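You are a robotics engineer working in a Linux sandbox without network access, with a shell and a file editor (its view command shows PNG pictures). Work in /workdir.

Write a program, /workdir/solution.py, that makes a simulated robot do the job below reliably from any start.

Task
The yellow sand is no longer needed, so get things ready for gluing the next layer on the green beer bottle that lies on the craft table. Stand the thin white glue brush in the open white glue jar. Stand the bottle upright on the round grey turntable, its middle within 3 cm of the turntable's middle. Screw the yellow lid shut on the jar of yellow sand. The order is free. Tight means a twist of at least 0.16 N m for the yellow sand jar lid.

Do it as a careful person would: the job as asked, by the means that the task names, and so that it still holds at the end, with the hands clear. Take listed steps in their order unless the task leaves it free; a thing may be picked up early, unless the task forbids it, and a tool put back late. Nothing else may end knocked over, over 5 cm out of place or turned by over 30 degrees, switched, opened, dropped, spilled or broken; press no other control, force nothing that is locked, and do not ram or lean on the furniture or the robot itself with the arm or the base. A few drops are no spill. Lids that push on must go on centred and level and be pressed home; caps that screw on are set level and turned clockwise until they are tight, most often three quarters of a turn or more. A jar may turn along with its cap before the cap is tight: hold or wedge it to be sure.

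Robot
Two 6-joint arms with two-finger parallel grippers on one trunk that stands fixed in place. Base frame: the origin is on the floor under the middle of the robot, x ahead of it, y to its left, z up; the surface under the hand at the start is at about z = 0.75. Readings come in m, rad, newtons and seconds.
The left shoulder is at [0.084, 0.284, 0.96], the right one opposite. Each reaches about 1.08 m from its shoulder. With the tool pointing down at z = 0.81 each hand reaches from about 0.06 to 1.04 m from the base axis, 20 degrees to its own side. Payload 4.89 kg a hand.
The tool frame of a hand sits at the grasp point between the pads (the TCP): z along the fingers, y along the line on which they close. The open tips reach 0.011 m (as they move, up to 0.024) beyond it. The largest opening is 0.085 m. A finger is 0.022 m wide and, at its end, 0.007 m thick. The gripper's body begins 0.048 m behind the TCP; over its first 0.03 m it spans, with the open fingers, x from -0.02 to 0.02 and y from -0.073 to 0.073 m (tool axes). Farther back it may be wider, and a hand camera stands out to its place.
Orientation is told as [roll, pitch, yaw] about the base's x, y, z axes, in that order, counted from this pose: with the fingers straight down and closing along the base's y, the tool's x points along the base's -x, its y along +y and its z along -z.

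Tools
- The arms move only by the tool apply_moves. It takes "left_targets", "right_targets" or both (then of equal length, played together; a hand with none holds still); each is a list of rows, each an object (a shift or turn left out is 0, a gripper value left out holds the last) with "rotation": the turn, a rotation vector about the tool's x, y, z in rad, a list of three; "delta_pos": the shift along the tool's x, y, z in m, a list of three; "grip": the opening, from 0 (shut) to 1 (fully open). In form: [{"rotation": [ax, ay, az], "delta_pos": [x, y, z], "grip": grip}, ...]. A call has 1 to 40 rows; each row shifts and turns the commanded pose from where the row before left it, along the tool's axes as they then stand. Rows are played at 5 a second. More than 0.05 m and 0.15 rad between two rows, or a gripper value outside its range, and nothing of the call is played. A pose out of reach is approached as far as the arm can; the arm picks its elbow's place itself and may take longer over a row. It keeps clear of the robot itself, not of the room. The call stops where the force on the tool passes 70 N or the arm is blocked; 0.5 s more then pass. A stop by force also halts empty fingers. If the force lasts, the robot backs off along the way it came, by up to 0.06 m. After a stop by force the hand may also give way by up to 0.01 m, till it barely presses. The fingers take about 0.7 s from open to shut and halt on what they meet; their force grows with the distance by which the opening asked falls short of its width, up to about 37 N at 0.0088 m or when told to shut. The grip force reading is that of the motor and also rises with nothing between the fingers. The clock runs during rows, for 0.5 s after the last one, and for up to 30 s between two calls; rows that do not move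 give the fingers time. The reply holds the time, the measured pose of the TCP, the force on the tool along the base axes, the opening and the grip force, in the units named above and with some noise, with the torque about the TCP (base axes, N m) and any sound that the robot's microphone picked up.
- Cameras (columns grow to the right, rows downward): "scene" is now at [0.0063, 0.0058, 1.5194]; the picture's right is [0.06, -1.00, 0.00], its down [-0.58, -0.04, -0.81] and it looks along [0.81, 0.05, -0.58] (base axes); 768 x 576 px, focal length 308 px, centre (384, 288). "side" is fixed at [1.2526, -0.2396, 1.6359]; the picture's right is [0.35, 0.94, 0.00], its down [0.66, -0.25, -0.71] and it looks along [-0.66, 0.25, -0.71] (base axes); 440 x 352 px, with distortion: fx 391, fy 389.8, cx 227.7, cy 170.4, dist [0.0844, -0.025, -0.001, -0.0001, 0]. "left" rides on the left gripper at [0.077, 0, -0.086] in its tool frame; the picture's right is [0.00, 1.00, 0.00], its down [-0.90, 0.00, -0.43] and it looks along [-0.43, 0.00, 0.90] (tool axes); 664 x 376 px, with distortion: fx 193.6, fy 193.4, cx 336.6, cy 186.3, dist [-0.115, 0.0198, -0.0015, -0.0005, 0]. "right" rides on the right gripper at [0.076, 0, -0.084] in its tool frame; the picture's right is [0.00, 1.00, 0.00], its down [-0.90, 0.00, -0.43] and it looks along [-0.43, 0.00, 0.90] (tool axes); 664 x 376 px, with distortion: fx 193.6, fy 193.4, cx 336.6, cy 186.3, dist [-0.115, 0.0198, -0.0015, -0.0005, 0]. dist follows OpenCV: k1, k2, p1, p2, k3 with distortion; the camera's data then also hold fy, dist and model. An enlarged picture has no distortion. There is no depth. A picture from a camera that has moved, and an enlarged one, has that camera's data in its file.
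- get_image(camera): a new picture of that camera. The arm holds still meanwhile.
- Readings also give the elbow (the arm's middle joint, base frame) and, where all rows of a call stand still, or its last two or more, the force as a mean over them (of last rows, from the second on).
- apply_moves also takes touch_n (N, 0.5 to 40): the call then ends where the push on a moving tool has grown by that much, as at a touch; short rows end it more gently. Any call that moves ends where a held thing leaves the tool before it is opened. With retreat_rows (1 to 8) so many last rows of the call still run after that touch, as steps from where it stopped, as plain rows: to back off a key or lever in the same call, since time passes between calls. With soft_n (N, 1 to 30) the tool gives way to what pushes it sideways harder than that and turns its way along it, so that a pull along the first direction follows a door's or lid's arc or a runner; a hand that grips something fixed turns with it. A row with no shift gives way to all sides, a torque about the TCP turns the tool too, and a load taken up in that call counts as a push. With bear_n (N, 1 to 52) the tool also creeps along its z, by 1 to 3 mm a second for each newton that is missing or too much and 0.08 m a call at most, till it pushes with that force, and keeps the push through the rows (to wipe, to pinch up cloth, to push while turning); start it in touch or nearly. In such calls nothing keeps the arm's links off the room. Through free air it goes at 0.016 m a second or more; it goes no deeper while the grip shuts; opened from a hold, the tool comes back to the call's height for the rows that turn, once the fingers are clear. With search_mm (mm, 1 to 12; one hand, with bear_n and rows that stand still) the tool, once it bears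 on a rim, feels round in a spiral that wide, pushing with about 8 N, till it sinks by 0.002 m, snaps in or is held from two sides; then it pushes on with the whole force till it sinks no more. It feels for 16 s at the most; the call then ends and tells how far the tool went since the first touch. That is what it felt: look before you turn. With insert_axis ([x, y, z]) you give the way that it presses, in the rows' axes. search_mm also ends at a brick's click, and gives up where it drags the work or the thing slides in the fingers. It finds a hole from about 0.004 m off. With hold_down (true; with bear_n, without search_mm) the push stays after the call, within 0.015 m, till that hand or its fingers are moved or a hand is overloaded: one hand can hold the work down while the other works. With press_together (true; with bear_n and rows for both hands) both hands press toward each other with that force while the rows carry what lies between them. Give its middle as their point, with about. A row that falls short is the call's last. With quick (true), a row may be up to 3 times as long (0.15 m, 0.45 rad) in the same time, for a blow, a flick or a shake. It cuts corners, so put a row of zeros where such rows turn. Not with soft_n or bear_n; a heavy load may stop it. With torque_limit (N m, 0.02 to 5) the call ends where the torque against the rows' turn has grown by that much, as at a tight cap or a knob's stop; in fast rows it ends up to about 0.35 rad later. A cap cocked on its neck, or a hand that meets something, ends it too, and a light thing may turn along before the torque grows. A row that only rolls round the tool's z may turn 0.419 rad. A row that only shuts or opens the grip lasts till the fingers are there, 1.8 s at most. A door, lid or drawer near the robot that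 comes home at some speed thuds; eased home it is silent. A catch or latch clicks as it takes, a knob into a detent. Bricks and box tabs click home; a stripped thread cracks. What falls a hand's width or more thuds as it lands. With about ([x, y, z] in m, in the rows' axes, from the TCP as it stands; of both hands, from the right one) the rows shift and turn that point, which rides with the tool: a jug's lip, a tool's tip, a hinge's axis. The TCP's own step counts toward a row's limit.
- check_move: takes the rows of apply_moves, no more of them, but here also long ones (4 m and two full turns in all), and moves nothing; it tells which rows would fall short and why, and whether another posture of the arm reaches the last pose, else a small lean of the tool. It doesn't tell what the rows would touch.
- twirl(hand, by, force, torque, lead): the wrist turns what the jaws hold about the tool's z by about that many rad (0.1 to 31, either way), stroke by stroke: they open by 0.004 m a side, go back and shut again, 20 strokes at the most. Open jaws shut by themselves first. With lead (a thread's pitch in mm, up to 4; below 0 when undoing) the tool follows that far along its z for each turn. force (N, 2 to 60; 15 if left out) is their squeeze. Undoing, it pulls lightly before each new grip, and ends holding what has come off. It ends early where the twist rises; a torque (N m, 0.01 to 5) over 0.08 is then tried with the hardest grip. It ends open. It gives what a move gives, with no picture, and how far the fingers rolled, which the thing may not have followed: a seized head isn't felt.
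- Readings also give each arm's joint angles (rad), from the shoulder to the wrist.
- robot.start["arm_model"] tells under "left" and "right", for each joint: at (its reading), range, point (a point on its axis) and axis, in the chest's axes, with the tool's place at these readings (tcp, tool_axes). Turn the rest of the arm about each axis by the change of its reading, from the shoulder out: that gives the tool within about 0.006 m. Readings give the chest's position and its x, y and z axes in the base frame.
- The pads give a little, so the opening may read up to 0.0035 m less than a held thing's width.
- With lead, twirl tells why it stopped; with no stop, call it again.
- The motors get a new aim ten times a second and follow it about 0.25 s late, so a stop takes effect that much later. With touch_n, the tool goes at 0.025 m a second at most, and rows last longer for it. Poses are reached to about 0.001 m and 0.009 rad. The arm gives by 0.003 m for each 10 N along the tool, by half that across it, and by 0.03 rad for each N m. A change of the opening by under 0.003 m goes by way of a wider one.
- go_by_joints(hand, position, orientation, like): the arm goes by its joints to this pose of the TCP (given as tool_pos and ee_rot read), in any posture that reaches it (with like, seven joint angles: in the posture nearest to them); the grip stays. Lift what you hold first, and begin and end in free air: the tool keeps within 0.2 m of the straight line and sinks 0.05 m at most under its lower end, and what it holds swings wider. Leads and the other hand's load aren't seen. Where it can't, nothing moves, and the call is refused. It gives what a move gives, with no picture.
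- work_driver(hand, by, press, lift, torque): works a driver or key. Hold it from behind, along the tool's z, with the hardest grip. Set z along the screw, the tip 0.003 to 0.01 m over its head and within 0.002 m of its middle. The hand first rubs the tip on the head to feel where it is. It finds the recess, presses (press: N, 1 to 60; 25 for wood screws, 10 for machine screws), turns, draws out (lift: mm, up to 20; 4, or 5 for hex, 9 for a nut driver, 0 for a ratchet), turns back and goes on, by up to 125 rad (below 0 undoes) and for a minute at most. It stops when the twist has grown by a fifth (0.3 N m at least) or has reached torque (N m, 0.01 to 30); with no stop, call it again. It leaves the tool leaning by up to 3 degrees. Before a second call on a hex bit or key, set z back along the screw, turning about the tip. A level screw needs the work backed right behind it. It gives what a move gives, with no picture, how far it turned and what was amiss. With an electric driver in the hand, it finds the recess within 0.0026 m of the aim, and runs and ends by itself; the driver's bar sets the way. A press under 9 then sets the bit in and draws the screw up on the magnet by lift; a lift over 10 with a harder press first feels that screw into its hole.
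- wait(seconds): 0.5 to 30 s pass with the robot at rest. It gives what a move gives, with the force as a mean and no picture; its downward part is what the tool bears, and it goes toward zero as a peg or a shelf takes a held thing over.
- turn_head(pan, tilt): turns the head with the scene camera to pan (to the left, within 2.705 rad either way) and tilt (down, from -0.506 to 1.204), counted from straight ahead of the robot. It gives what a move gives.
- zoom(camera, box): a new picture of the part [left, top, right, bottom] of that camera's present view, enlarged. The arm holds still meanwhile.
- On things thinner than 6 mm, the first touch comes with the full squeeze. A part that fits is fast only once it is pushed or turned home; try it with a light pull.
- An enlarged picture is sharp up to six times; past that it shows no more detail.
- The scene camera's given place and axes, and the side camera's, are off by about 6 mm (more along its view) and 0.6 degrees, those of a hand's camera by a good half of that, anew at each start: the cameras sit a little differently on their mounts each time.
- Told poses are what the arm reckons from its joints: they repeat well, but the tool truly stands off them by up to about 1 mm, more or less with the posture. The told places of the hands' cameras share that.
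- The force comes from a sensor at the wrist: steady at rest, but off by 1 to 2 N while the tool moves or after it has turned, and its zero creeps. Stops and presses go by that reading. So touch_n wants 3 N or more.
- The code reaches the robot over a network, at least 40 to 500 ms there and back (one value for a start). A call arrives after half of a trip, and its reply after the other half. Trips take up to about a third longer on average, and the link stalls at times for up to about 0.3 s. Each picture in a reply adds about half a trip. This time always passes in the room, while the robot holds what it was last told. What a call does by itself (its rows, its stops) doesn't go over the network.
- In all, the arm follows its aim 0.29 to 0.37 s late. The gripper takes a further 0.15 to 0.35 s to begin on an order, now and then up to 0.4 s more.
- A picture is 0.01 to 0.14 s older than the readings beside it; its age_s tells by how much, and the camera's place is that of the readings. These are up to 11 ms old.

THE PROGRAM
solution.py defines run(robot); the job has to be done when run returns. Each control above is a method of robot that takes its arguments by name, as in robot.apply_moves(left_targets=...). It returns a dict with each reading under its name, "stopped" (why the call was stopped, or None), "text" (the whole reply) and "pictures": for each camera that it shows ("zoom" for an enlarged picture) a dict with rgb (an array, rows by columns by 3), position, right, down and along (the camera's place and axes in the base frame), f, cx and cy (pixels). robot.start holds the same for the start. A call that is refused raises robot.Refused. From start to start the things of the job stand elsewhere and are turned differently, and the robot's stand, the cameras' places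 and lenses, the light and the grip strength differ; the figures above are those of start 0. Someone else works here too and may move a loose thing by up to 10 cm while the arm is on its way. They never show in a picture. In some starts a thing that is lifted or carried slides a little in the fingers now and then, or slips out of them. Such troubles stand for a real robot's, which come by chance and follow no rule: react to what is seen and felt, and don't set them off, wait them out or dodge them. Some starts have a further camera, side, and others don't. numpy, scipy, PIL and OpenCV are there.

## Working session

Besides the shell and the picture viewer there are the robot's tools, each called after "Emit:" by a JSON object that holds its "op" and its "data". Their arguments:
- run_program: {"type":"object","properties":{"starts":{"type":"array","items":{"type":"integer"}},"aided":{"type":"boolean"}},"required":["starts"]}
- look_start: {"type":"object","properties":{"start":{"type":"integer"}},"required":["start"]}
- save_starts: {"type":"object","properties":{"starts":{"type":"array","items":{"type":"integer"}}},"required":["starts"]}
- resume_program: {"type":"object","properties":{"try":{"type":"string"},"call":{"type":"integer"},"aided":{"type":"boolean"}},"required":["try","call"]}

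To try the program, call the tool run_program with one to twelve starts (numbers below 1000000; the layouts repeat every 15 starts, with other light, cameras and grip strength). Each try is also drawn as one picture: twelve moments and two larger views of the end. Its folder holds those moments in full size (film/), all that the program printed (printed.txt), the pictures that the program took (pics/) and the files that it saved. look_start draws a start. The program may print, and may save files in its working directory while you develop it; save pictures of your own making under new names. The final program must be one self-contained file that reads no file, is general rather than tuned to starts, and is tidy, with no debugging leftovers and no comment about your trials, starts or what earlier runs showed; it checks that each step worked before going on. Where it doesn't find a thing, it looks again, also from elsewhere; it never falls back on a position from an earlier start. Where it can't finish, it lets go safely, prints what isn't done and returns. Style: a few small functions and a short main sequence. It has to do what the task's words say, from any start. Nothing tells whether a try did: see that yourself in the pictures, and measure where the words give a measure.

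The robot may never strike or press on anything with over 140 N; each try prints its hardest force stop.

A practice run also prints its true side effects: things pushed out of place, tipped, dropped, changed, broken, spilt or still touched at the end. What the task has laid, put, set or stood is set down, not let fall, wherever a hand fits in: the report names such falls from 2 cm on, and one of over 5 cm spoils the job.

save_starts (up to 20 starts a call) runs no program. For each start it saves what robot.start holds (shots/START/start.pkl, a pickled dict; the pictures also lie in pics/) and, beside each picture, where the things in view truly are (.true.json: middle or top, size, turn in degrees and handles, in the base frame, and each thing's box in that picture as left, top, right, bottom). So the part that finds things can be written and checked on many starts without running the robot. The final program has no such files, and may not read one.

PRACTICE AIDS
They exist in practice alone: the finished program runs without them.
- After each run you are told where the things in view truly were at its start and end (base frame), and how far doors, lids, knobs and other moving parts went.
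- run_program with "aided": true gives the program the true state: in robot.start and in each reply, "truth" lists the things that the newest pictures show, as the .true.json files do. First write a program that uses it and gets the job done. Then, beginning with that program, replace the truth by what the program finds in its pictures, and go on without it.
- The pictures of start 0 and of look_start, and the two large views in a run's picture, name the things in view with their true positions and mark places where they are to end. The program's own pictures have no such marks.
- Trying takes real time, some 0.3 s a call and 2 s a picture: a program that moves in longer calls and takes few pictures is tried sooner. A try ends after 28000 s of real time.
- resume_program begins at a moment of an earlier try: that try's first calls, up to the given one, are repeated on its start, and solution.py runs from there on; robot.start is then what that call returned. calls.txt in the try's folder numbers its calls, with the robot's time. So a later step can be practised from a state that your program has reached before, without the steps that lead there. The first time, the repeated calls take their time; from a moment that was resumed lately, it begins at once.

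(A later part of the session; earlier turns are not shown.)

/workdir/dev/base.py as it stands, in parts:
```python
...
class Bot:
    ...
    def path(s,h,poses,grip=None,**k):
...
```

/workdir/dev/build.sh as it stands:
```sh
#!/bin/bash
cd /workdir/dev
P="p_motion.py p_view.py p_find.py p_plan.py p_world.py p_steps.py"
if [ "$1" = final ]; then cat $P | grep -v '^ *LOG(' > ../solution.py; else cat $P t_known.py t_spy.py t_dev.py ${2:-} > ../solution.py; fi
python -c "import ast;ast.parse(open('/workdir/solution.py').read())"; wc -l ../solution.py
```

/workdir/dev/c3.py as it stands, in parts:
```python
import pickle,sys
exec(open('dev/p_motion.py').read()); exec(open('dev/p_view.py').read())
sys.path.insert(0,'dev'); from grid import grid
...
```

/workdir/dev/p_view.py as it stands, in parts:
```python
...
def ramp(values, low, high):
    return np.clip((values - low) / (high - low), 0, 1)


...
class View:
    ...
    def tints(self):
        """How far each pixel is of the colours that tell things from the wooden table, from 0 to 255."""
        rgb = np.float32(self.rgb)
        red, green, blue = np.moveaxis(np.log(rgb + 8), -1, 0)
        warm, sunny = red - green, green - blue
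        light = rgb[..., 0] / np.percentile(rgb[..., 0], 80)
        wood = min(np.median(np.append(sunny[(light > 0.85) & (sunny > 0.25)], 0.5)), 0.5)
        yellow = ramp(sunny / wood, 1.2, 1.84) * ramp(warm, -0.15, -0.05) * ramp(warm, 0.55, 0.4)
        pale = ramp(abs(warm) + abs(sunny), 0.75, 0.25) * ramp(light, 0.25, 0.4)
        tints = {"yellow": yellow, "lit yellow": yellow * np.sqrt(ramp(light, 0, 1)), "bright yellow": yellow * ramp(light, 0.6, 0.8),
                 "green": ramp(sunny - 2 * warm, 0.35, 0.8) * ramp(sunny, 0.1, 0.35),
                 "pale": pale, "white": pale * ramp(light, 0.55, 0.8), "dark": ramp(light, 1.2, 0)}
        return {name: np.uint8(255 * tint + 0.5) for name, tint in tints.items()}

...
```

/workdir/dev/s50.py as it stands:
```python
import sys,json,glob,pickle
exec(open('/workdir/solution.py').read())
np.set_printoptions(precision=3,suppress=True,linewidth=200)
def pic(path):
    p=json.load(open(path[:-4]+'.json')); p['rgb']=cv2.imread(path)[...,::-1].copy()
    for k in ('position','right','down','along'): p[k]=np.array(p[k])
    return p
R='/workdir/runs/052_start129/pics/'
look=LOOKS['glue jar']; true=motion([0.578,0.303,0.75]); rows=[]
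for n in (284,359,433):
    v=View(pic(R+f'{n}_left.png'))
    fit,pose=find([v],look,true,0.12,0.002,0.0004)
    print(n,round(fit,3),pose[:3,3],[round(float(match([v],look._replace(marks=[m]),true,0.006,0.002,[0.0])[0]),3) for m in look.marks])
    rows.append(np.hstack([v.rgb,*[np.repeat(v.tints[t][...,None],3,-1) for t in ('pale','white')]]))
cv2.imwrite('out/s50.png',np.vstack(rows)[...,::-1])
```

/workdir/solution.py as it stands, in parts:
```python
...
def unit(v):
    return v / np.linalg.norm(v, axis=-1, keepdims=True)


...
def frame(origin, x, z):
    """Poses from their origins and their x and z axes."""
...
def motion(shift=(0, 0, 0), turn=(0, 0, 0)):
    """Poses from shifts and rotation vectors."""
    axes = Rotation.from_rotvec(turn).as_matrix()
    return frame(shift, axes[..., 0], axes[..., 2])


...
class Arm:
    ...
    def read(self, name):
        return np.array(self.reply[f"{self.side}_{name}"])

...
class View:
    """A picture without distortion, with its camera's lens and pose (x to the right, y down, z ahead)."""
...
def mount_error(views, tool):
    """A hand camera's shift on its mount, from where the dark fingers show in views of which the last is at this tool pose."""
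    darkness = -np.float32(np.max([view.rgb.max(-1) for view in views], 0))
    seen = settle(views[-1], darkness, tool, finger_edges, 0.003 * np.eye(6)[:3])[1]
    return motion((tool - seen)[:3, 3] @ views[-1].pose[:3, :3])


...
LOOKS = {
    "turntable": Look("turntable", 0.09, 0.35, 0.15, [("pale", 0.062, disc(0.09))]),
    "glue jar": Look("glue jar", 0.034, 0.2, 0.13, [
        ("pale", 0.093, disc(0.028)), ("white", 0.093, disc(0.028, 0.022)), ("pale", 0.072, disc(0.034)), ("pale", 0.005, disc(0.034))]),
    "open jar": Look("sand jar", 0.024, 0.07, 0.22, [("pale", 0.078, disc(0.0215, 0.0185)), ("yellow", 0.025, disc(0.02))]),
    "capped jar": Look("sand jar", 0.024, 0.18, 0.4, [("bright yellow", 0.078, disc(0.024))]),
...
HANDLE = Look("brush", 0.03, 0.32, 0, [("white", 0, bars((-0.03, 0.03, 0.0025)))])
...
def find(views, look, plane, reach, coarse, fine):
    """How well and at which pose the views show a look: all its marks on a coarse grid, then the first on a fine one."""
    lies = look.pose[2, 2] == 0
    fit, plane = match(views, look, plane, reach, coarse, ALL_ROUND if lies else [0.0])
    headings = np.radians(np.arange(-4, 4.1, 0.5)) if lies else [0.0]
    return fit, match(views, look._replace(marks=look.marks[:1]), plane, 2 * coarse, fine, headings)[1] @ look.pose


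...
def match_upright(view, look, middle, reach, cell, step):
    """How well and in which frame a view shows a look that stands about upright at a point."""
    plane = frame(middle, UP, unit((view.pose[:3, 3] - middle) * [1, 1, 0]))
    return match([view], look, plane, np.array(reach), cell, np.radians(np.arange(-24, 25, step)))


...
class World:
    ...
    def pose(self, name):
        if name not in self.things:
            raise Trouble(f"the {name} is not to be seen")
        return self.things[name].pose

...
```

```bash
cat /tmp/bash_jobs.1000/8b912d2f0517/stdout /tmp/bash_jobs.1000/8b912d2f0517/stderr
```

```text
100 tt61 gj34 oj21 br34 Ett60 Egj33 Eoj5 Ebr13 h023>21 h136 nj61 nt35 nb49 | d 0.0 4.2 0.0 0.0 0.0 2.1 0.0 0.0 0.0
101 tt62 gj28 oj25 br27 Ett53 Egj27 Eoj3 Ebr12 h025 h136 nj39 nt29 nb45 | d 0.0 0.0 0.0 0.0 0.0 3.4 0.0 0.0 0.0
102 tt61 gj29 oj23 br41 Ett53 Egj29 Eoj3 Ebr11 h025>24 h143 nj49 nt27 nb45 | d 0.0 0.0 0.0 0.0 0.0 1.5 0.0 0.0 0.0
103 tt65 gj31 oj22 br36 Ett55 Egj31 Eoj4 Ebr13 h025 h146>45 nj58 nt30 nb53>50 | d 0.0 2.5 0.0 2.0 1.5 8.7 0.0 0.0 0.2
104 tt65 gj36 oj29 br37 Ett55 Egj34 Eoj4 Ebr13 h024 h141 nj64 nt27 nb54 | d 0.0 0.0 0.0 0.0 0.0 0.0 0.0 0.0 0.0
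105 tt65 gj32 oj15 br30 Ett56 Egj33 Eoj3 Ebr12 h023 h146 nj69 nt30 nb47 | d 0.0 0.0 0.0 0.0 0.0 0.0 0.0 0.7 0.0
106 tt67 gj37 oj20 br38 Ett57 Egj37 Eoj3 Ebr17 h026 h142 nj48 nt30 nb51 | d 0.0 0.0 0.0 0.0 0.0 0.0 0.0 0.0 0.0
107 tt61 gj28>31 oj32 br27 Ett53 Egj27>30 Eoj4 Ebr12 h024 h155>50 nj55 nt30 nb52 | d 0.0 0.0 0.0 0.2 0.0 1.6 0.0 0.7 0.7
111 tt60 gj33 oj14 br33 Ett51 Egj33 Eoj3 Ebr13 h023 h145 nj61 nt31 nb54 | d 1.5 0.0 0.0 0.0 0.0 0.0 0.0 0.0 0.0
112 tt68 gj37 oj27 br37 Ett60 Egj37 Eoj4 Ebr16 h029 h142 nj33 nt26 nb51 | d 0.0 0.0 0.0 0.8 0.0 0.0 0.0 0.0 0.7
113 tt60 gj27>30 oj20 br24 Ett53 Egj27>29 Eoj5 Ebr11 h025 h141>39 nj38 nt26 nb47 | d 0.0 1.8 0.0 0.2 0.0 1.8 0.0 0.0 0.2
114 tt54 gj26>28 oj27 br27 Ett55 Egj27 Eoj5 Ebr27 h027 h125 nj42 nt31 nb15 | d 0.0 1.0 0.0 0.0 0.0 0.0 0.0 0.0 0.0
116 tt54 gj26>28 oj24 br25>26 Ett48 Egj26 Eoj5 Ebr11 h025 h150>48 nj47 nt31 nb45>47 | d 0.0 2.1 0.0 3.1 0.0 1.5 0.0 0.0 0.4
117 tt60 gj31 oj23 br39 Ett51 Egj31 Eoj3 Ebr14 h023 h149 nj65 nt38 nb45 | d 0.0 0.0 0.0 0.0 0.0 0.0 0.0 0.0 0.0
118 tt64 gj27 oj20 br27 Ett55 Egj28 Eoj3 Ebr12 h021 h139 nj59 nt29 nb50 | d 0.0 0.0 0.0 0.0 0.0 0.0 0.0 0.0 0.0
119 tt60 gj30 oj21 br23 Ett53 Egj29>31 Eoj3 Ebr10 h025>23 h150>47 nj65 nt35 nb49 | d 0.0 2.1 0.0 0.0 0.0 1.5 0.0 0.0 0.0
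120 tt57 gj27 oj10 br24 Ett49 Egj26 Eoj4 Ebr11 h025 h149 nj59 nt29 nb43>48 | d 0.0 0.0 0.0 3.4 0.0 0.0 0.0 0.0 1.2
121 tt61 gj29 oj27 br28>29 Ett53 Egj25>28 Eoj5 Ebr11 h026>24 h140 nj42 nt30 nb47 | d 0.0 1.5 0.0 1.5 0.0 1.5 0.0 0.0 1.7
122 tt49 gj25 oj26 br25 Ett44 Egj25 Eoj4 Ebr11 h028 h154>48 nj28 nt27 nb53 | d 0.0 3.4 0.0 0.0 0.0 0.0 0.0 0.0 0.0
123 tt59 gj32 oj36 br32 Ett51 Egj32 Eoj5>4 Ebr13 h027 h143 nj56 nt35 nb49 | d 0.0 0.0 0.0 0.0 0.0 0.0 0.0 0.0 0.0
124 tt62 gj25 oj23 br26 Ett54 Egj25 Eoj4 Ebr13 h023 h145 nj61 nt33 nb41 | d 0.0 0.0 0.0 0.0 0.0 0.0 0.0 0.0 0.0
125 tt57 gj34 oj19 br34 Ett49 Egj34 Eoj3 Ebr14 h024 h143 nj67 nt28 nb50 | d 0.0 0.0 0.0 0.0 0.0 1.5 0.0 0.0 0.0
126 tt55 gj31 oj29 br32 Ett49 Egj30 Eoj5 Ebr13 h026 h157 nj57 nt28 nb48>49 | d 0.0 1.5 0.0 1.8 0.0 0.0 0.0 0.0 1.0
127 tt61 gj31 oj20 br30 Ett54 Egj31 Eoj4 Ebr15 h023 h144>42 nj53 nt31 nb44 | d 0.0 1.5 0.0 0.0 0.0 0.0 0.0 0.0 0.0
128 tt57 gj32 oj15 br32 Ett51 Egj31 Eoj3 Ebr13 h024 h145 nj37 nt28 nb48 | d 0.0 0.0 0.0 0.0 0.0 0.5 0.0 0.0 0.0
129 tt61 gj23>28 oj20 br25>29 Ett51 Egj21>26 Eoj4 Ebr11 h025 h142 nj42 nt29 nb36>38 | d 0.0 1.5 0.0 0.0 0.0 3.0 0.0 0.0 0.0
130 tt66 gj33 oj19 br35 Ett58 Egj32 Eoj4 Ebr15 h028 h137 nj39 nt35 nb51 | d 0.0 0.0 0.0 0.0 0.0 0.0 0.0 0.0 0.0
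131 tt56 gj28 oj18 br30 Ett48 Egj29 Eoj4 Ebr13 h026 h148>46 nj41 nt35 nb51 | d 0.0 0.0 0.0 0.0 0.0 0.0 0.0 0.0 0.0
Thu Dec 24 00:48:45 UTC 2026
```

```bash
cd /workdir && python - <<'EOF'
p='dev/p_view.py'; s=open(p).read()
old='''        pale = ramp(abs(warm) + abs(sunny), 0.75, 0.25) * ramp(light, 0.25, 0.4)
'''
new='''        # Overexposed wood loses most of its colour, so what is left of that counts for more.
        glare = 1 + 1.5 * ramp(rgb[..., 1], 205, 255)
        pale = ramp(abs(warm) + glare * abs(sunny), 0.75, 0.25) * ramp(light, 0.25, 0.4)
'''
assert s.count(old)==1
open(p,'w').write(s.replace(old,new))
EOF
dev/build.sh final && diff out/final_v4.py solution.py; cp solution.py out/final_v5.py; python dev/s50.py
```

```text
1059 ../solution.py
339c339,341
<         pale = ramp(abs(warm) + abs(sunny), 0.75, 0.25) * ramp(light, 0.25, 0.4)
---
>         # Overexposed wood loses most of its colour, so what is left of that counts for more.
>         glare = 1 + 1.5 * ramp(rgb[..., 1], 205, 255)
>         pale = ramp(abs(warm) + glare * abs(sunny), 0.75, 0.25) * ramp(light, 0.25, 0.4)
284 0.207 [0.566 0.298 0.75 ] [0.188, 0.042, 0.405, 0.231]
359 0.215 [0.566 0.298 0.75 ] [0.195, 0.057, 0.381, 0.246]
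433 0.185 [0.565 0.298 0.75 ] [0.162, 0.062, 0.378, 0.238]
```

Emit:
{"op": "run_program", "data": {"starts": [132,133,134,135,136,137]}}

```text
start 132: the program ran to its end; ended at 624 s after 305 calls; force stops 0; side effects: none; picture: runs/053_start132/film.png
truly, at the start (base frame, m): glue brush middle [0.674, 0.378, 0.754], turned 180.0 degrees; glue jar middle [0.528, 0.303, 0.797], turned 90.0 degrees; beer bottle middle [0.564, 0.14, 0.787], turned -148.0 degrees; banding wheel top [0.585, -0.405, 0.812], turned 90.0 degrees; yellow sand jar middle [0.735, -0.018, 0.789], turned 70.0 degrees; small spray bottle trigger middle [0.54, -0.28, 0.93], turned to -0.0 degrees (shut 0.0, open 20.0); red sand jar lid middle [0.508, -0.19, 0.826], turned 87.0 degrees; blue sand jar lid middle [0.5, -0.095, 0.826], turned 78.0 degrees; small spray bottle middle [0.51, -0.285, 0.862], turned -170.0 degrees; red sand jar middle [0.508, -0.19, 0.789], turned 87.0 degrees; blue sand jar middle [0.5, -0.095, 0.789], turned 78.0 degrees; funnel middle [0.627, -0.176, 0.791], turned -70.0 degrees; pink paint tube cap middle [0.515, 0.372, 0.845], turned 37.0 degrees; paint bottle cap middle [0.5, 0.387, 0.85], turned 60.0 degrees; paint bottle cap middle [0.489, 0.406, 0.862], turned 110.0 degrees; white paint tube cap middle [0.525, 0.408, 0.846], turned 108.0 degrees
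truly, at the end (base frame, m): glue brush middle [0.534, 0.316, 0.837], turned -112.0 degrees; glue jar middle [0.528, 0.303, 0.797], turned 90.0 degrees; beer bottle middle [0.586, -0.4, 0.951], turned 149.0 degrees; banding wheel top [0.585, -0.405, 0.812], turned 90.0 degrees; yellow sand jar middle [0.737, -0.018, 0.789], turned 70.0 degrees; spares drawer middle [0.541, -0.629, 0.867], slid to 0.0 (shut 0.0, open 0.095); mini drawer chest middle [0.535, -0.68, 0.835], turned 90.0 degrees; sticks drawer middle [0.541, -0.629, 0.785], slid to 0.0 (shut 0.0, open 0.095); glue stick middle [0.495, -0.535, 0.798], turned 90.0 degrees; paint bottle cap middle [0.489, 0.406, 0.862], turned 110.0 degrees; white paint tube cap middle [0.525, 0.408, 0.846], turned 108.0 degrees; paint bottle cap middle [0.5, 0.387, 0.85], turned 60.0 degrees
truly, parts that move: small spray bottle trigger turns from 0 (shut) to 20 (open) degrees: -0 at the start, -0 to -0 on the way, -0 at the end; banding wheel plate turns from 0 (shut) to 360 (open) degrees: -0 at the start, -0 to 0.3 on the way, 0.3 at the end; spares drawer slides from 0 (shut) to 95 (open) mm: 0 at the start, 0 to 0 on the way, 0 at the end; sticks drawer slides from 0 (shut) to 95 (open) mm: 0 at the start, 0 to 0 on the way, 0 at the end; corks drawer slides from 0 (shut) to 95 (open) mm: 0 at the start, 0 to 0 on the way, 0 at the end; dial turns from 0 (shut) to 355 (open) degrees: 0 at the start, 0 to 0 on the way, 0 at the end; tubes drawer slides from 0 (shut) to 95 (open) mm: 0 at the start, 0 to 0 on the way, 0 at the end; kitchen scale tare button slides from 0 (shut) to 2 (open) mm: -0 at the start, -0 to -0 on the way, -0 at the end
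The job is done.

start 133: the program ran to its end; ended at 545 s after 304 calls; force stops 0; side effects: none; picture: runs/053_start133/film.png
truly, at the start (base frame, m): glue brush middle [0.693, 0.381, 0.754], turned -110.0 degrees; glue jar middle [0.578, 0.353, 0.797], turned 90.0 degrees; beer bottle middle [0.614, 0.19, 0.787], turned -148.0 degrees; banding wheel top [0.635, -0.355, 0.812], turned 90.0 degrees; yellow sand jar middle [0.855, 0.026, 0.789], turned 146.0 degrees; small spray bottle trigger middle [0.59, -0.23, 0.93], turned to -0.0 degrees (shut 0.0, open 20.0); paint bottle cap middle [0.539, 0.456, 0.862], turned 110.0 degrees; paint bottle cap middle [0.55, 0.437, 0.85], turned 60.0 degrees; pink paint tube cap middle [0.565, 0.422, 0.845], turned 37.0 degrees; white paint tube cap middle [0.575, 0.458, 0.846], turned 108.0 degrees; purple paint tube cap middle [0.515, 0.436, 0.845], turned -67.0 degrees; pink paint tube middle [0.562, 0.426, 0.8], turned 37.0 degrees; white paint tube middle [0.57, 0.457, 0.801], turned 108.0 degrees; purple paint tube middle [0.521, 0.439, 0.801], turned -67.0 degrees; paint bottle middle [0.55, 0.437, 0.804], turned 60.0 degrees; paint bottle middle [0.539, 0.456, 0.81], turned 110.0 degrees
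truly, at the end (base frame, m): glue brush middle [0.576, 0.35, 0.846], turned -81.0 degrees; glue jar middle [0.578, 0.353, 0.797], turned 90.0 degrees; beer bottle middle [0.634, -0.353, 0.951], turned 143.0 degrees; banding wheel top [0.635, -0.355, 0.812], turned 90.0 degrees; yellow sand jar middle [0.854, 0.025, 0.789], turned 149.0 degrees; spares drawer middle [0.591, -0.579, 0.867], slid to 0.0 (shut 0.0, open 0.095); mini drawer chest middle [0.585, -0.63, 0.835], turned 90.0 degrees; paint bottle cap middle [0.539, 0.456, 0.862], turned 110.0 degrees; white paint tube cap middle [0.575, 0.458, 0.846], turned 108.0 degrees; paint bottle cap middle [0.55, 0.437, 0.85], turned 60.0 degrees; purple paint tube cap middle [0.515, 0.436, 0.845], turned -67.0 degrees; sticks drawer middle [0.591, -0.579, 0.785], slid to 0.0 (shut 0.0, open 0.095); pink paint tube cap middle [0.565, 0.422, 0.845], turned 37.0 degrees; glue stick middle [0.545, -0.485, 0.798], turned 90.0 degrees; paint bottle middle [0.539, 0.456, 0.81], turned 110.0 degrees; white paint tube middle [0.57, 0.457, 0.801], turned 108.0 degrees
truly, parts that move: small spray bottle trigger turns from 0 (shut) to 20 (open) degrees: -0 at the start, -0 to -0 on the way, -0 at the end; banding wheel plate turns from 0 (shut) to 360 (open) degrees: -0 at the start, -0 to -0 on the way, 0 at the end; spares drawer slides from 0 (shut) to 95 (open) mm: 0 at the start, 0 to 0 on the way, 0 at the end; sticks drawer slides from 0 (shut) to 95 (open) mm: 0 at the start, 0 to 0 on the way, 0 at the end; tubes drawer slides from 0 (shut) to 95 (open) mm: 0 at the start, 0 to 0 on the way, 0 at the end; corks drawer slides from 0 (shut) to 95 (open) mm: 0 at the start, 0 to 0 on the way, 0 at the end; dial turns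 from 0 (shut) to 355 (open) degrees: 0 at the start, 0 to 0 on the way, 0 at the end
The job is done.

start 134: the program ran to its end; ended at 568 s after 306 calls; force stops 0; side effects: none; picture: runs/053_start134/film.png
truly, at the start (base frame, m): glue brush middle [0.693, 0.431, 0.754], turned -110.0 degrees; glue jar middle [0.578, 0.403, 0.797], turned 90.0 degrees; beer bottle middle [0.614, 0.24, 0.787], turned -148.0 degrees; banding wheel top [0.635, -0.305, 0.812], turned 90.0 degrees; yellow sand jar middle [0.864, 0.075, 0.789], turned 145.0 degrees; small spray bottle trigger middle [0.59, -0.18, 0.93], turned to -0.0 degrees (shut 0.0, open 20.0); small spray bottle middle [0.56, -0.185, 0.862], turned -170.0 degrees; red sand jar lid middle [0.558, -0.09, 0.826], turned 87.0 degrees; blue sand jar lid middle [0.55, 0.005, 0.826], turned 78.0 degrees; paint bottle cap middle [0.539, 0.506, 0.862], turned 110.0 degrees; pink paint tube cap middle [0.565, 0.472, 0.845], turned 37.0 degrees; paint bottle cap middle [0.55, 0.487, 0.85], turned 60.0 degrees; white paint tube cap middle [0.575, 0.508, 0.846], turned 108.0 degrees; red sand jar middle [0.558, -0.09, 0.789], turned 87.0 degrees; purple paint tube cap middle [0.515, 0.486, 0.845], turned -67.0 degrees; blue sand jar middle [0.55, 0.005, 0.789], turned 78.0 degrees
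truly, at the end (base frame, m): glue brush middle [0.576, 0.397, 0.846], turned -41.0 degrees; glue jar middle [0.578, 0.403, 0.797], turned 90.0 degrees; beer bottle middle [0.635, -0.306, 0.951], turned 142.0 degrees; banding wheel top [0.635, -0.305, 0.812], turned 90.0 degrees; yellow sand jar middle [0.867, 0.075, 0.789], turned 150.0 degrees; tubes drawer middle [0.591, -0.631, 0.867], slid to 0.0 (shut 0.0, open 0.095); spares drawer middle [0.591, -0.529, 0.867], slid to 0.0 (shut 0.0, open 0.095); paint bottle cap middle [0.539, 0.506, 0.862], turned 110.0 degrees; mini drawer chest middle [0.585, -0.58, 0.835], turned 90.0 degrees; white paint tube cap middle [0.575, 0.508, 0.846], turned 108.0 degrees; paint bottle cap middle [0.55, 0.487, 0.85], turned 60.0 degrees; purple paint tube cap middle [0.515, 0.486, 0.845], turned -67.0 degrees; pink paint tube cap middle [0.565, 0.472, 0.845], turned 37.0 degrees; corks drawer middle [0.591, -0.631, 0.785], slid to 0.0 (shut 0.0, open 0.095); paint bottle middle [0.539, 0.506, 0.81], turned 110.0 degrees; white paint tube middle [0.57, 0.507, 0.801], turned 108.0 degrees
truly, parts that move: small spray bottle trigger turns from 0 (shut) to 20 (open) degrees: -0 at the start, -0 to -0 on the way, -0 at the end; banding wheel plate turns from 0 (shut) to 360 (open) degrees: -0 at the start, -0 to -0 on the way, 0 at the end; tubes drawer slides from 0 (shut) to 95 (open) mm: 0 at the start, 0 to 0 on the way, 0 at the end; spares drawer slides from 0 (shut) to 95 (open) mm: 0 at the start, 0 to 0 on the way, 0 at the end; corks drawer slides from 0 (shut) to 95 (open) mm: 0 at the start, 0 to 0 on the way, 0 at the end; sticks drawer slides from 0 (shut) to 95 (open) mm: 0 at the start, 0 to 0 on the way, 0 at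 the end; dial turns from 0 (shut) to 355 (open) degrees: 0 at the start, 0 to 0 on the way, 0 at the end
The job is done.

start 135: the program ran to its end; ended at 603 s after 311 calls; force stops 0; side effects: none; picture: runs/053_start135/film.png
truly, at the start (base frame, m): glue brush middle [0.693, 0.431, 0.754], turned -110.0 degrees; glue jar middle [0.578, 0.403, 0.797], turned 90.0 degrees; beer bottle middle [0.614, 0.24, 0.787], turned -148.0 degrees; banding wheel top [0.635, -0.305, 0.812], turned 90.0 degrees; yellow sand jar middle [0.873, 0.105, 0.789], turned -78.0 degrees; small spray bottle trigger middle [0.59, -0.18, 0.93], turned to -0.0 degrees (shut 0.0, open 20.0); red sand jar lid middle [0.558, -0.09, 0.826], turned 87.0 degrees; small spray bottle middle [0.56, -0.185, 0.862], turned -170.0 degrees; blue sand jar lid middle [0.55, 0.005, 0.826], turned 78.0 degrees; red sand jar middle [0.558, -0.09, 0.789], turned 87.0 degrees; blue sand jar middle [0.55, 0.005, 0.789], turned 78.0 degrees; funnel middle [0.677, -0.076, 0.791], turned -70.0 degrees; paint bottle cap middle [0.539, 0.506, 0.862], turned 110.0 degrees; pink paint tube cap middle [0.565, 0.472, 0.845], turned 37.0 degrees; paint bottle cap middle [0.55, 0.487, 0.85], turned 60.0 degrees; white paint tube cap middle [0.575, 0.508, 0.846], turned 108.0 degrees
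truly, at the end (base frame, m): glue brush middle [0.578, 0.4, 0.846], turned -129.0 degrees; glue jar middle [0.578, 0.403, 0.797], turned 90.0 degrees; beer bottle middle [0.633, -0.307, 0.951], turned 142.0 degrees; banding wheel top [0.635, -0.305, 0.812], turned 90.0 degrees; yellow sand jar middle [0.874, 0.103, 0.789], turned -74.0 degrees; spares drawer middle [0.591, -0.529, 0.867], slid to 0.0 (shut 0.0, open 0.095); paint bottle cap middle [0.539, 0.506, 0.862], turned 110.0 degrees; mini drawer chest middle [0.585, -0.58, 0.835], turned 90.0 degrees; white paint tube cap middle [0.575, 0.508, 0.846], turned 108.0 degrees; paint bottle cap middle [0.55, 0.487, 0.85], turned 60.0 degrees; purple paint tube cap middle [0.515, 0.486, 0.845], turned -67.0 degrees; pink paint tube cap middle [0.565, 0.472, 0.845], turned 37.0 degrees; corks drawer middle [0.591, -0.631, 0.785], slid to 0.0 (shut 0.0, open 0.095); paint bottle middle [0.539, 0.506, 0.81], turned 110.0 degrees; white paint tube middle [0.57, 0.507, 0.801], turned 108.0 degrees; purple paint tube middle [0.521, 0.489, 0.801], turned -67.0 degrees
truly, parts that move: small spray bottle trigger turns from 0 (shut) to 20 (open) degrees: -0 at the start, -0 to -0 on the way, -0 at the end; banding wheel plate turns from 0 (shut) to 360 (open) degrees: -0 at the start, -0 to -0 on the way, -0 at the end; spares drawer slides from 0 (shut) to 95 (open) mm: 0 at the start, 0 to 0 on the way, 0 at the end; corks drawer slides from 0 (shut) to 95 (open) mm: 0 at the start, 0 to 0 on the way, 0 at the end; sticks drawer slides from 0 (shut) to 95 (open) mm: 0 at the start, 0 to 0 on the way, 0 at the end; tubes drawer slides from 0 (shut) to 95 (open) mm: 0 at the start, 0 to 0 on the way, 0 at the end;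 dial turns from 0 (shut) to 355 (open) degrees: 0 at the start, 0 to 0 on the way, 0 at the end
The job is done.

start 136: the program ran to its end; ended at 985 s after 640 calls; force stops 0; side effects: none; picture: runs/053_start136/film.png
truly, at the start (base frame, m): glue brush middle [0.643, 0.381, 0.754], turned -110.0 degrees; glue jar middle [0.528, 0.353, 0.797], turned 90.0 degrees; beer bottle middle [0.564, 0.19, 0.787], turned -148.0 degrees; banding wheel top [0.585, -0.355, 0.812], turned 90.0 degrees; yellow sand jar middle [0.913, -0.067, 0.789], turned 44.0 degrees; small spray bottle trigger middle [0.54, -0.23, 0.93], turned to -0.0 degrees (shut 0.0, open 20.0); small spray bottle middle [0.51, -0.235, 0.862], turned -170.0 degrees; red sand jar lid middle [0.508, -0.14, 0.826], turned 87.0 degrees; paint bottle cap middle [0.489, 0.456, 0.862], turned 110.0 degrees; paint bottle cap middle [0.5, 0.437, 0.85], turned 60.0 degrees; pink paint tube cap middle [0.515, 0.422, 0.845], turned 37.0 degrees; white paint tube cap middle [0.525, 0.458, 0.846], turned 108.0 degrees; blue sand jar lid middle [0.5, -0.045, 0.826], turned 78.0 degrees; purple paint tube cap middle [0.465, 0.436, 0.845], turned -67.0 degrees; red sand jar middle [0.508, -0.14, 0.789], turned 87.0 degrees; banding wheel plate middle [0.585, -0.355, 0.805], turned to -0.0 degrees (shut 0.0, open 360.0)
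truly, at the end (base frame, m): glue brush middle [0.529, 0.339, 0.837], turned 87.0 degrees; glue jar middle [0.528, 0.353, 0.797], turned 90.0 degrees; beer bottle middle [0.594, -0.349, 0.951], turned 170.0 degrees; banding wheel top [0.585, -0.355, 0.812], turned 90.0 degrees; yellow sand jar middle [0.912, -0.066, 0.789], turned 46.0 degrees; spares drawer middle [0.541, -0.579, 0.867], slid to 0.0 (shut 0.0, open 0.095); mini drawer chest middle [0.535, -0.63, 0.835], turned 90.0 degrees; paint bottle cap middle [0.489, 0.456, 0.862], turned 110.0 degrees; white paint tube cap middle [0.525, 0.458, 0.846], turned 108.0 degrees; paint bottle cap middle [0.5, 0.437, 0.85], turned 60.0 degrees; corks drawer middle [0.541, -0.681, 0.785], slid to 0.0 (shut 0.0, open 0.095); purple paint tube cap middle [0.465, 0.436, 0.845], turned -67.0 degrees; sticks drawer middle [0.541, -0.579, 0.785], slid to 0.0 (shut 0.0, open 0.095); pink paint tube cap middle [0.515, 0.422, 0.845], turned 37.0 degrees; glue stick middle [0.495, -0.485, 0.798], turned 90.0 degrees; white paint tube middle [0.52, 0.457, 0.801], turned 108.0 degrees
truly, parts that move: small spray bottle trigger turns from 0 (shut) to 20 (open) degrees: -0 at the start, -0 to -0 on the way, -0 at the end; banding wheel plate turns from 0 (shut) to 360 (open) degrees: -0 at the start, -0 to 0.3 on the way, 0.3 at the end; spares drawer slides from 0 (shut) to 95 (open) mm: 0 at the start, 0 to 0 on the way, 0 at the end; corks drawer slides from 0 (shut) to 95 (open) mm: 0 at the start, 0 to 0 on the way, 0 at the end; sticks drawer slides from 0 (shut) to 95 (open) mm: 0 at the start, 0 to 0 on the way, 0 at the end; dial turns from 0 (shut) to 355 (open) degrees: 0 at the start, 0 to 0 on the way, 0 at the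 end; tubes drawer slides from 0 (shut) to 95 (open) mm: 0 at the start, 0 to 0 on the way, 0 at the end
Trouble: the bottle is not in the right hand
Trouble: no arm can take the bottle to its place
Trouble: the brush is not to be seen
Trouble: no arm can take the bottle to its place
Trouble: the brush is not to be seen
Trouble: the brush is not to be seen
Not done: stand the bottle on the middle of the turntable

start 137: the program ran to its end; ended at 645 s after 309 calls; force stops 0; side effects: none; picture: runs/053_start137/film.png
truly, at the start (base frame, m): glue brush middle [0.693, 0.381, 0.754], turned -110.0 degrees; glue jar middle [0.578, 0.353, 0.797], turned 90.0 degrees; beer bottle middle [0.614, 0.19, 0.787], turned -148.0 degrees; banding wheel top [0.635, -0.355, 0.812], turned 90.0 degrees; yellow sand jar middle [0.823, 0.068, 0.789], turned 111.0 degrees; small spray bottle trigger middle [0.59, -0.23, 0.93], turned to -0.0 degrees (shut 0.0, open 20.0); red sand jar lid middle [0.558, -0.14, 0.826], turned 87.0 degrees; blue sand jar lid middle [0.55, -0.045, 0.826], turned 78.0 degrees; small spray bottle middle [0.56, -0.235, 0.862], turned -170.0 degrees; paint bottle cap middle [0.539, 0.456, 0.862], turned 110.0 degrees; paint bottle cap middle [0.55, 0.437, 0.85], turned 60.0 degrees; pink paint tube cap middle [0.565, 0.422, 0.845], turned 37.0 degrees; red sand jar middle [0.558, -0.14, 0.789], turned 87.0 degrees; purple paint tube cap middle [0.515, 0.436, 0.845], turned -67.0 degrees; white paint tube cap middle [0.575, 0.458, 0.846], turned 108.0 degrees; blue sand jar middle [0.55, -0.045, 0.789], turned 78.0 degrees
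truly, at the end (base frame, m): glue brush middle [0.576, 0.348, 0.846], turned -97.0 degrees; glue jar middle [0.578, 0.353, 0.797], turned 90.0 degrees; beer bottle middle [0.637, -0.35, 0.951], turned 142.0 degrees; banding wheel top [0.635, -0.355, 0.812], turned 90.0 degrees; yellow sand jar middle [0.824, 0.07, 0.789], turned 115.0 degrees; spares drawer middle [0.591, -0.579, 0.867], slid to 0.0 (shut 0.0, open 0.095); mini drawer chest middle [0.585, -0.63, 0.835], turned 90.0 degrees; paint bottle cap middle [0.539, 0.456, 0.862], turned 110.0 degrees; white paint tube cap middle [0.575, 0.458, 0.846], turned 108.0 degrees; paint bottle cap middle [0.55, 0.437, 0.85], turned 60.0 degrees; purple paint tube cap middle [0.515, 0.436, 0.845], turned -67.0 degrees; sticks drawer middle [0.591, -0.579, 0.785], slid to 0.0 (shut 0.0, open 0.095); pink paint tube cap middle [0.565, 0.422, 0.845], turned 37.0 degrees; glue stick middle [0.545, -0.485, 0.798], turned 90.0 degrees; paint bottle middle [0.539, 0.456, 0.81], turned 110.0 degrees; white paint tube middle [0.57, 0.457, 0.801], turned 108.0 degrees
truly, parts that move: small spray bottle trigger turns from 0 (shut) to 20 (open) degrees: -0 at the start, -0 to -0 on the way, -0 at the end; banding wheel plate turns from 0 (shut) to 360 (open) degrees: -0 at the start, -0 to 0.5 on the way, 0.3 at the end; spares drawer slides from 0 (shut) to 95 (open) mm: 0 at the start, 0 to 0 on the way, 0 at the end; sticks drawer slides from 0 (shut) to 95 (open) mm: 0 at the start, 0 to 0 on the way, 0 at the end; tubes drawer slides from 0 (shut) to 95 (open) mm: 0 at the start, 0 to 0 on the way, 0 at the end; corks drawer slides from 0 (shut) to 95 (open) mm: 0 at the start, 0 to 0 on the way, 0 at the end; dial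 turns from 0 (shut) to 355 (open) degrees: 0 at the start, 0 to 0 on the way, 0 at the end
The job is done.
```

```bash
cd /workdir && cmp solution.py out/final_v5.py && echo same; grep -v -e get_image -e apply_moves runs/053_start136/calls.txt | tr '\n' ';'; echo; python - <<'EOF'
import json,glob,numpy as np
for f in sorted(glob.glob('/workdir/runs/053_start136/pics/*.json')):
    p=json.load(open(f))
    if abs(p['position'][2]-1.245)>0.012: print(f.split('/')[-1][:-5],end=' ')
EOF
echo; sed -n 160,200p runs/053_start136/calls.txt | tr '\n' ';'
```

```text
same
55 59.5 s turn_head;59 81.8 s zoom;65 94.0 s zoom;69 105.4 s zoom;75 124.3 s zoom;90 171.4 s zoom;92 182.0 s twirl;93 190.4 s twirl;94 198.9 s twirl;95 214.8 s twirl;165 327.7 s turn_head;229 423.9 s turn_head;283 486.3 s turn_head;294 532.9 s turn_head;353 600.8 s turn_head;423 717.1 s turn_head;477 782.9 s turn_head;531 850.9 s turn_head;585 914.8 s turn_head;639 984.4 s turn_head;
000_left 000_right 000_scene 000_side 065_scene 070_zoom 078_zoom 084_zoom 092_zoom 112_zoom 198_scene 202_right 266_scene 322_scene 325_right 334_scene 395_scene 398_left 406_left 468_scene 523_scene 578_scene 633_scene 688_scene 
160 322.0 s apply_moves;161 322.1 s get_image;162 323.6 s apply_moves;163 323.7 s get_image;164 326.6 s apply_moves;165 327.7 s turn_head;166 327.9 s get_image;167 340.9 s apply_moves;168 349.6 s apply_moves;169 349.9 s get_image;170 354.1 s apply_moves;171 357.5 s apply_moves;172 358.9 s apply_moves;173 360.8 s apply_moves;174 362.1 s apply_moves;175 363.9 s apply_moves;176 372.9 s apply_moves;177 373.9 s apply_moves;178 376.1 s apply_moves;179 376.2 s get_image;180 377.7 s apply_moves;181 377.8 s get_image;182 379.2 s apply_moves;183 379.4 s get_image;184 381.7 s apply_moves;185 381.9 s get_image;186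 383.5 s apply_moves;187 383.6 s get_image;188 384.8 s apply_moves;189 385.0 s get_image;190 387.1 s apply_moves;191 387.3 s get_image;192 388.7 s apply_moves;193 388.8 s get_image;194 390.3 s apply_moves;195 390.4 s get_image;196 392.8 s apply_moves;197 393.0 s get_image;198 394.4 s apply_moves;199 394.6 s get_image;200 396.7 s apply_moves;
```

View /workdir/runs/053_start136/film.png

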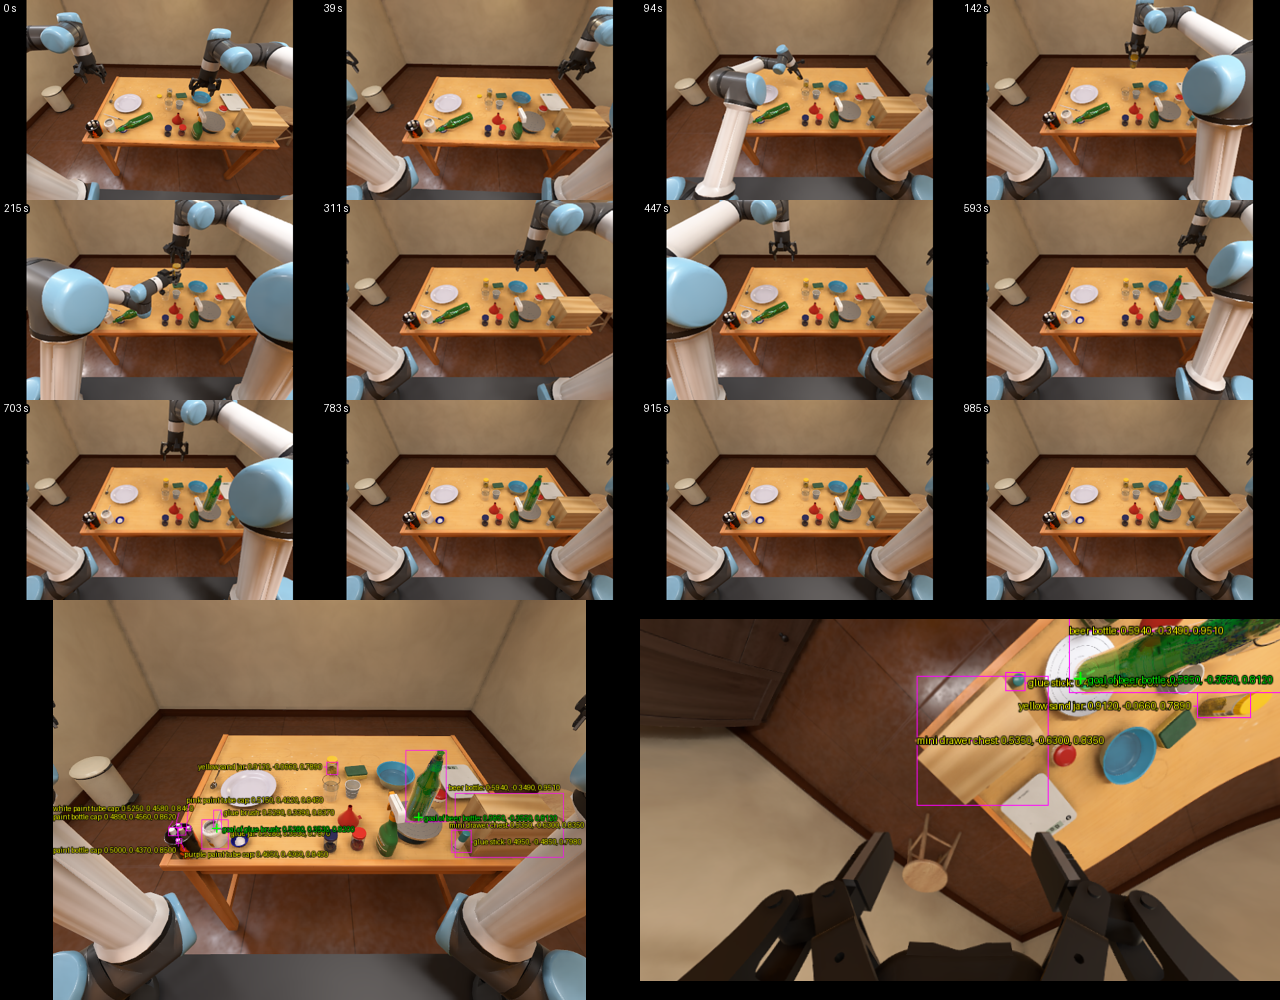

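```bash
cd /workdir && cat > dev/s53.py <<'EOF'
import sys,json,glob,pickle,warnings
warnings.simplefilter('ignore')
exec(open('/workdir/solution.py').read())
np.set_printoptions(precision=3,suppress=True,linewidth=200)
def pic(path):
    p=json.load(open(path[:-4]+'.json')); p['rgb']=cv2.imread(path)[...,::-1].copy()
    for k in ('position','right','down','along'): p[k]=np.array(p[k])
    return p
num=lambda f:int(f.split('/')[-1][:3])
def surveys(r):
    F=sorted(glob.glob(r+'/pics/*.png')); J={f:json.load(open(f[:-4]+'.json')) for f in F}
    sv=[f for f in F if f.endswith(('left.png','right.png')) and num(f)>0 and abs(J[f]['position'][2]-1.245)<0.012]
    return [sv[i:i+24] for i in range(0,len(sv)-23,24)]
def views_of(S):
    V=[]; Ms=[]
    for half in (S[:12],S[12:]):
        P=[pic(f) for f in half]; vs=[View(p) for p in P]
        # tool pose from the told camera pose: the fingers point straight down in a survey
        cam=vs[-1].pose; R0=motion(turn=(0,np.pi,0))
        told=frame([0.0765,0,-0.085],np.array([0,1.,0]),unit(np.array([-0.43,0,0.903])))
        M=mount_error(vs,cam@np.linalg.inv(told)); Ms.append(M[:3,3]*1000)
        for v in vs: v.pose=v.pose@M
        V+=vs
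    return V,Ms
def hs(V,jar): return np.mean(sorted(match_upright(v,HANDLE,jar[:3,3]+[0,0,0.14],(0.004,0.036),0.0015,3)[0] for v in V)[-5:])
if __name__=='__main__':
    for i,S in enumerate(surveys(sys.argv[1])):
        if i%2!=int(sys.argv[2]): continue
        V,Ms=views_of(S); table,reach=motion([0.8,0,0.75]),np.array([0.4,0.75])
        f={s:find(V,LOOKS[s],table,reach,0.004,0.0015) for s in ('turntable','glue jar','lying bottle','standing bottle')}
        print(i,num(S[0]),[m.round(1).tolist() for m in Ms],' | '.join(f'{s} {v[0]:.2f} {v[1][:2,3]}' for s,v in f.items()),f'handle {hs(V,f["glue jar"][1]):.3f}',flush=True)
EOF
(python dev/s53.py runs/053_start136 0 > out/a.txt 2>&1 & python dev/s53.py runs/053_start136 1 > out/b.txt 2>&1; wait); sort out/a.txt out/b.txt
```

```text
0 6 [[1.3, -0.4, -5.7], [1.1, -0.3, 10.0]] turntable 0.70 [ 0.584 -0.354] | glue jar 0.37 [0.531 0.347] | lying bottle 0.55 [0.638 0.067] | standing bottle 0.10 [0.566 0.176] handle 0.252
1 143 [[1.3, -0.5, -6.3], [1.1, -0.3, 9.7]] turntable 0.70 [ 0.584 -0.354] | glue jar 0.37 [0.531 0.348] | lying bottle 0.54 [0.638 0.067] | standing bottle 0.10 [0.543 0.212] handle 0.265
2 213 [[1.3, -0.5, -6.3], [1.2, -0.2, 8.4]] turntable 0.68 [ 0.584 -0.354] | glue jar 0.35 [0.531 0.348] | lying bottle 0.53 [0.651 0.079] | standing bottle 0.10 [ 0.49  -0.244] handle 0.255
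3 269 [[1.3, -0.5, -6.3], [1.2, -0.2, 8.4]] turntable 0.67 [ 0.584 -0.354] | glue jar 0.33 [0.531 0.348] | lying bottle 0.52 [0.652 0.08 ] | standing bottle 0.08 [ 0.503 -0.21 ] handle 0.226
4 342 [[1.3, -0.5, -6.3], [1.1, -0.2, 10.2]] turntable 0.59 [ 0.584 -0.354] | glue jar 0.34 [0.531 0.348] | lying bottle 0.22 [ 0.882 -0.122] | standing bottle 0.24 [ 0.594 -0.359] handle 0.245
5 416 [[1.3, -0.4, -5.5], [1.2, -0.2, 10.3]] turntable 0.59 [ 0.584 -0.354] | glue jar 0.34 [0.531 0.347] | lying bottle 0.21 [ 0.882 -0.122] | standing bottle 0.24 [ 0.597 -0.359] handle 0.308
6 471 [[1.3, -0.4, -5.7], [1.1, -0.3, 10.0]] turntable 0.61 [ 0.584 -0.354] | glue jar 0.36 [0.531 0.347] | lying bottle 0.24 [ 0.882 -0.122] | standing bottle 0.25 [ 0.594 -0.359] handle 0.358
7 526 [[1.3, -0.4, -5.5], [1.1, -0.2, 10.2]] turntable 0.60 [ 0.584 -0.354] | glue jar 0.35 [0.531 0.347] | lying bottle 0.23 [ 0.883 -0.122] | standing bottle 0.24 [ 0.594 -0.359] handle 0.310
8 581 [[1.3, -0.4, -5.5], [1.1, -0.2, 10.2]] turntable 0.59 [ 0.584 -0.354] | glue jar 0.34 [0.531 0.347] | lying bottle 0.21 [ 0.882 -0.122] | standing bottle 0.24 [ 0.597 -0.359] handle 0.297
9 636 [[1.3, -0.4, -5.6], [1.1, -0.3, 10.0]] turntable 0.61 [ 0.584 -0.354] | glue jar 0.36 [0.532 0.348] | lying bottle 0.24 [ 0.883 -0.122] | standing bottle 0.25 [ 0.594 -0.356] handle 0.368
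```

Emit:
{"op": "save_starts", "data": {"starts": [136]}}

```text
shots/136: start.pkl, pics/000_scene.true.json, pics/000_right.true.json, pics/000_left.true.json, pics/000_side.true.json
```

```bash
cd /workdir && python - <<'EOF'
s=open('dev/s53.py').read()
s=s.replace("def views_of(S):","""def told_of(start,side):
    st=pickle.load(open(f'/workdir/shots/{start}/start.pkl','rb')); p=st['pictures'][side]
    m=Rotation.from_euler('xyz',st[side+'_ee_rot']).as_matrix(); tool=frame(np.array(st[side+'_tool_pos']),-m[:,0],-m[:,2])
    return np.linalg.inv(tool)@frame(np.array(p['position']),unit(np.array(p['right'])),unit(np.array(p['along'])))
def views_of(S):""").replace("told=frame([0.0765,0,-0.085],np.array([0,1.,0]),unit(np.array([-0.43,0,0.903])))","told=told_of(S[0].split('_start')[1].split('/')[0],half[0].split('_')[-1][:-4])")
open('dev/s53.py','w').write(s)
EOF
(python dev/s53.py runs/053_start136 0 > out/a.txt 2>&1 & python dev/s53.py runs/053_start136 1 > out/b.txt 2>&1; wait); sort out/a.txt out/b.txt
```

```text
0 6 [[1.8, -1.0, -4.7], [1.7, -0.3, 12.1]] turntable 0.66 [ 0.586 -0.354] | glue jar 0.37 [0.531 0.347] | lying bottle 0.56 [0.637 0.066] | standing bottle 0.10 [0.566 0.176] handle 0.249
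1 143 [[1.8, -1.0, -5.5], [1.7, -0.3, 11.9]] turntable 0.66 [ 0.586 -0.354] | glue jar 0.37 [0.531 0.347] | lying bottle 0.55 [0.638 0.067] | standing bottle 0.10 [0.543 0.211] handle 0.260
2 213 [[1.8, -1.0, -5.5], [1.7, -0.2, 10.5]] turntable 0.67 [ 0.584 -0.354] | glue jar 0.35 [0.529 0.347] | lying bottle 0.53 [0.652 0.08 ] | standing bottle 0.09 [ 0.491 -0.242] handle 0.258
3 269 [[1.8, -1.0, -5.5], [1.7, -0.3, 10.6]] turntable 0.66 [ 0.584 -0.354] | glue jar 0.34 [0.529 0.348] | lying bottle 0.53 [0.652 0.08 ] | standing bottle 0.08 [ 0.507 -0.201] handle 0.220
4 342 [[1.8, -1.0, -5.5], [1.7, -0.2, 12.4]] turntable 0.55 [ 0.586 -0.354] | glue jar 0.34 [0.529 0.348] | lying bottle 0.20 [ 0.883 -0.121] | standing bottle 0.24 [ 0.595 -0.359] handle 0.253
5 416 [[1.8, -0.9, -4.8], [1.7, -0.2, 12.4]] turntable 0.56 [ 0.586 -0.354] | glue jar 0.34 [0.531 0.347] | lying bottle 0.20 [ 0.882 -0.121] | standing bottle 0.24 [ 0.597 -0.344] handle 0.306
6 471 [[1.8, -1.0, -4.8], [1.7, -0.2, 12.3]] turntable 0.57 [ 0.586 -0.354] | glue jar 0.36 [0.531 0.347] | lying bottle 0.22 [ 0.883 -0.121] | standing bottle 0.25 [ 0.593 -0.359] handle 0.359
7 526 [[1.8, -1.0, -4.7], [1.7, -0.2, 12.4]] turntable 0.56 [ 0.586 -0.354] | glue jar 0.35 [0.531 0.347] | lying bottle 0.21 [ 0.882 -0.121] | standing bottle 0.24 [ 0.604 -0.347] handle 0.308
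8 581 [[1.8, -1.0, -4.7], [1.7, -0.2, 12.4]] turntable 0.56 [ 0.586 -0.354] | glue jar 0.34 [0.529 0.347] | lying bottle 0.20 [ 0.881 -0.121] | standing bottle 0.24 [ 0.598 -0.359] handle 0.300
9 636 [[1.8, -1.0, -4.8], [1.7, -0.2, 12.3]] turntable 0.57 [ 0.586 -0.354] | glue jar 0.36 [0.531 0.347] | lying bottle 0.23 [ 0.883 -0.121] | standing bottle 0.25 [ 0.593 -0.359] handle 0.360
```

Emit:
{"op": "save_starts", "data": {"starts": [116,120,121,122,123,124,125,126,127,128,129,130,131,132,133,134,135,137]}}

```text
shots/116: start.pkl, pics/000_scene.true.json, pics/000_right.true.json, pics/000_left.true.json, pics/000_side.true.json
shots/120: start.pkl, pics/000_scene.true.json, pics/000_right.true.json, pics/000_left.true.json, pics/000_side.true.json
shots/121: start.pkl, pics/000_scene.true.json, pics/000_right.true.json, pics/000_left.true.json, pics/000_side.true.json
shots/122: start.pkl, pics/000_scene.true.json, pics/000_right.true.json, pics/000_left.true.json, pics/000_side.true.json
shots/123: start.pkl, pics/000_scene.true.json, pics/000_right.true.json, pics/000_left.true.json, pics/000_side.true.json
shots/124: start.pkl, pics/000_scene.true.json, pics/000_right.true.json, pics/000_left.true.json, pics/000_side.true.json
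shots/125: start.pkl, pics/000_scene.true.json, pics/000_right.true.json, pics/000_left.true.json, pics/000_side.true.json
shots/126: start.pkl, pics/000_scene.true.json, pics/000_right.true.json, pics/000_left.true.json, pics/000_side.true.json
shots/127: start.pkl, pics/000_scene.true.json, pics/000_right.true.json, pics/000_left.true.json, pics/000_side.true.json
shots/128: start.pkl, pics/000_scene.true.json, pics/000_right.true.json, pics/000_left.true.json, pics/000_side.true.json
shots/129: start.pkl, pics/000_scene.true.json, pics/000_right.true.json, pics/000_left.true.json, pics/000_side.true.json
shots/130: start.pkl, pics/000_scene.true.json, pics/000_right.true.json, pics/000_left.true.json, pics/000_side.true.json
shots/131: start.pkl, pics/000_scene.true.json, pics/000_right.true.json, pics/000_left.true.json, pics/000_side.true.json
shots/132: start.pkl, pics/000_scene.true.json, pics/000_right.true.json, pics/000_left.true.json, pics/000_side.true.json
shots/133: start.pkl, pics/000_scene.true.json, pics/000_right.true.json, pics/000_left.true.json, pics/000_side.true.json
shots/134: start.pkl, pics/000_scene.true.json, pics/000_right.true.json, pics/000_left.true.json, pics/000_side.true.json
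shots/135: start.pkl, pics/000_scene.true.json, pics/000_right.true.json, pics/000_left.true.json, pics/000_side.true.json
shots/137: start.pkl, pics/000_scene.true.json, pics/000_right.true.json, pics/000_left.true.json, pics/000_side.true.json
```

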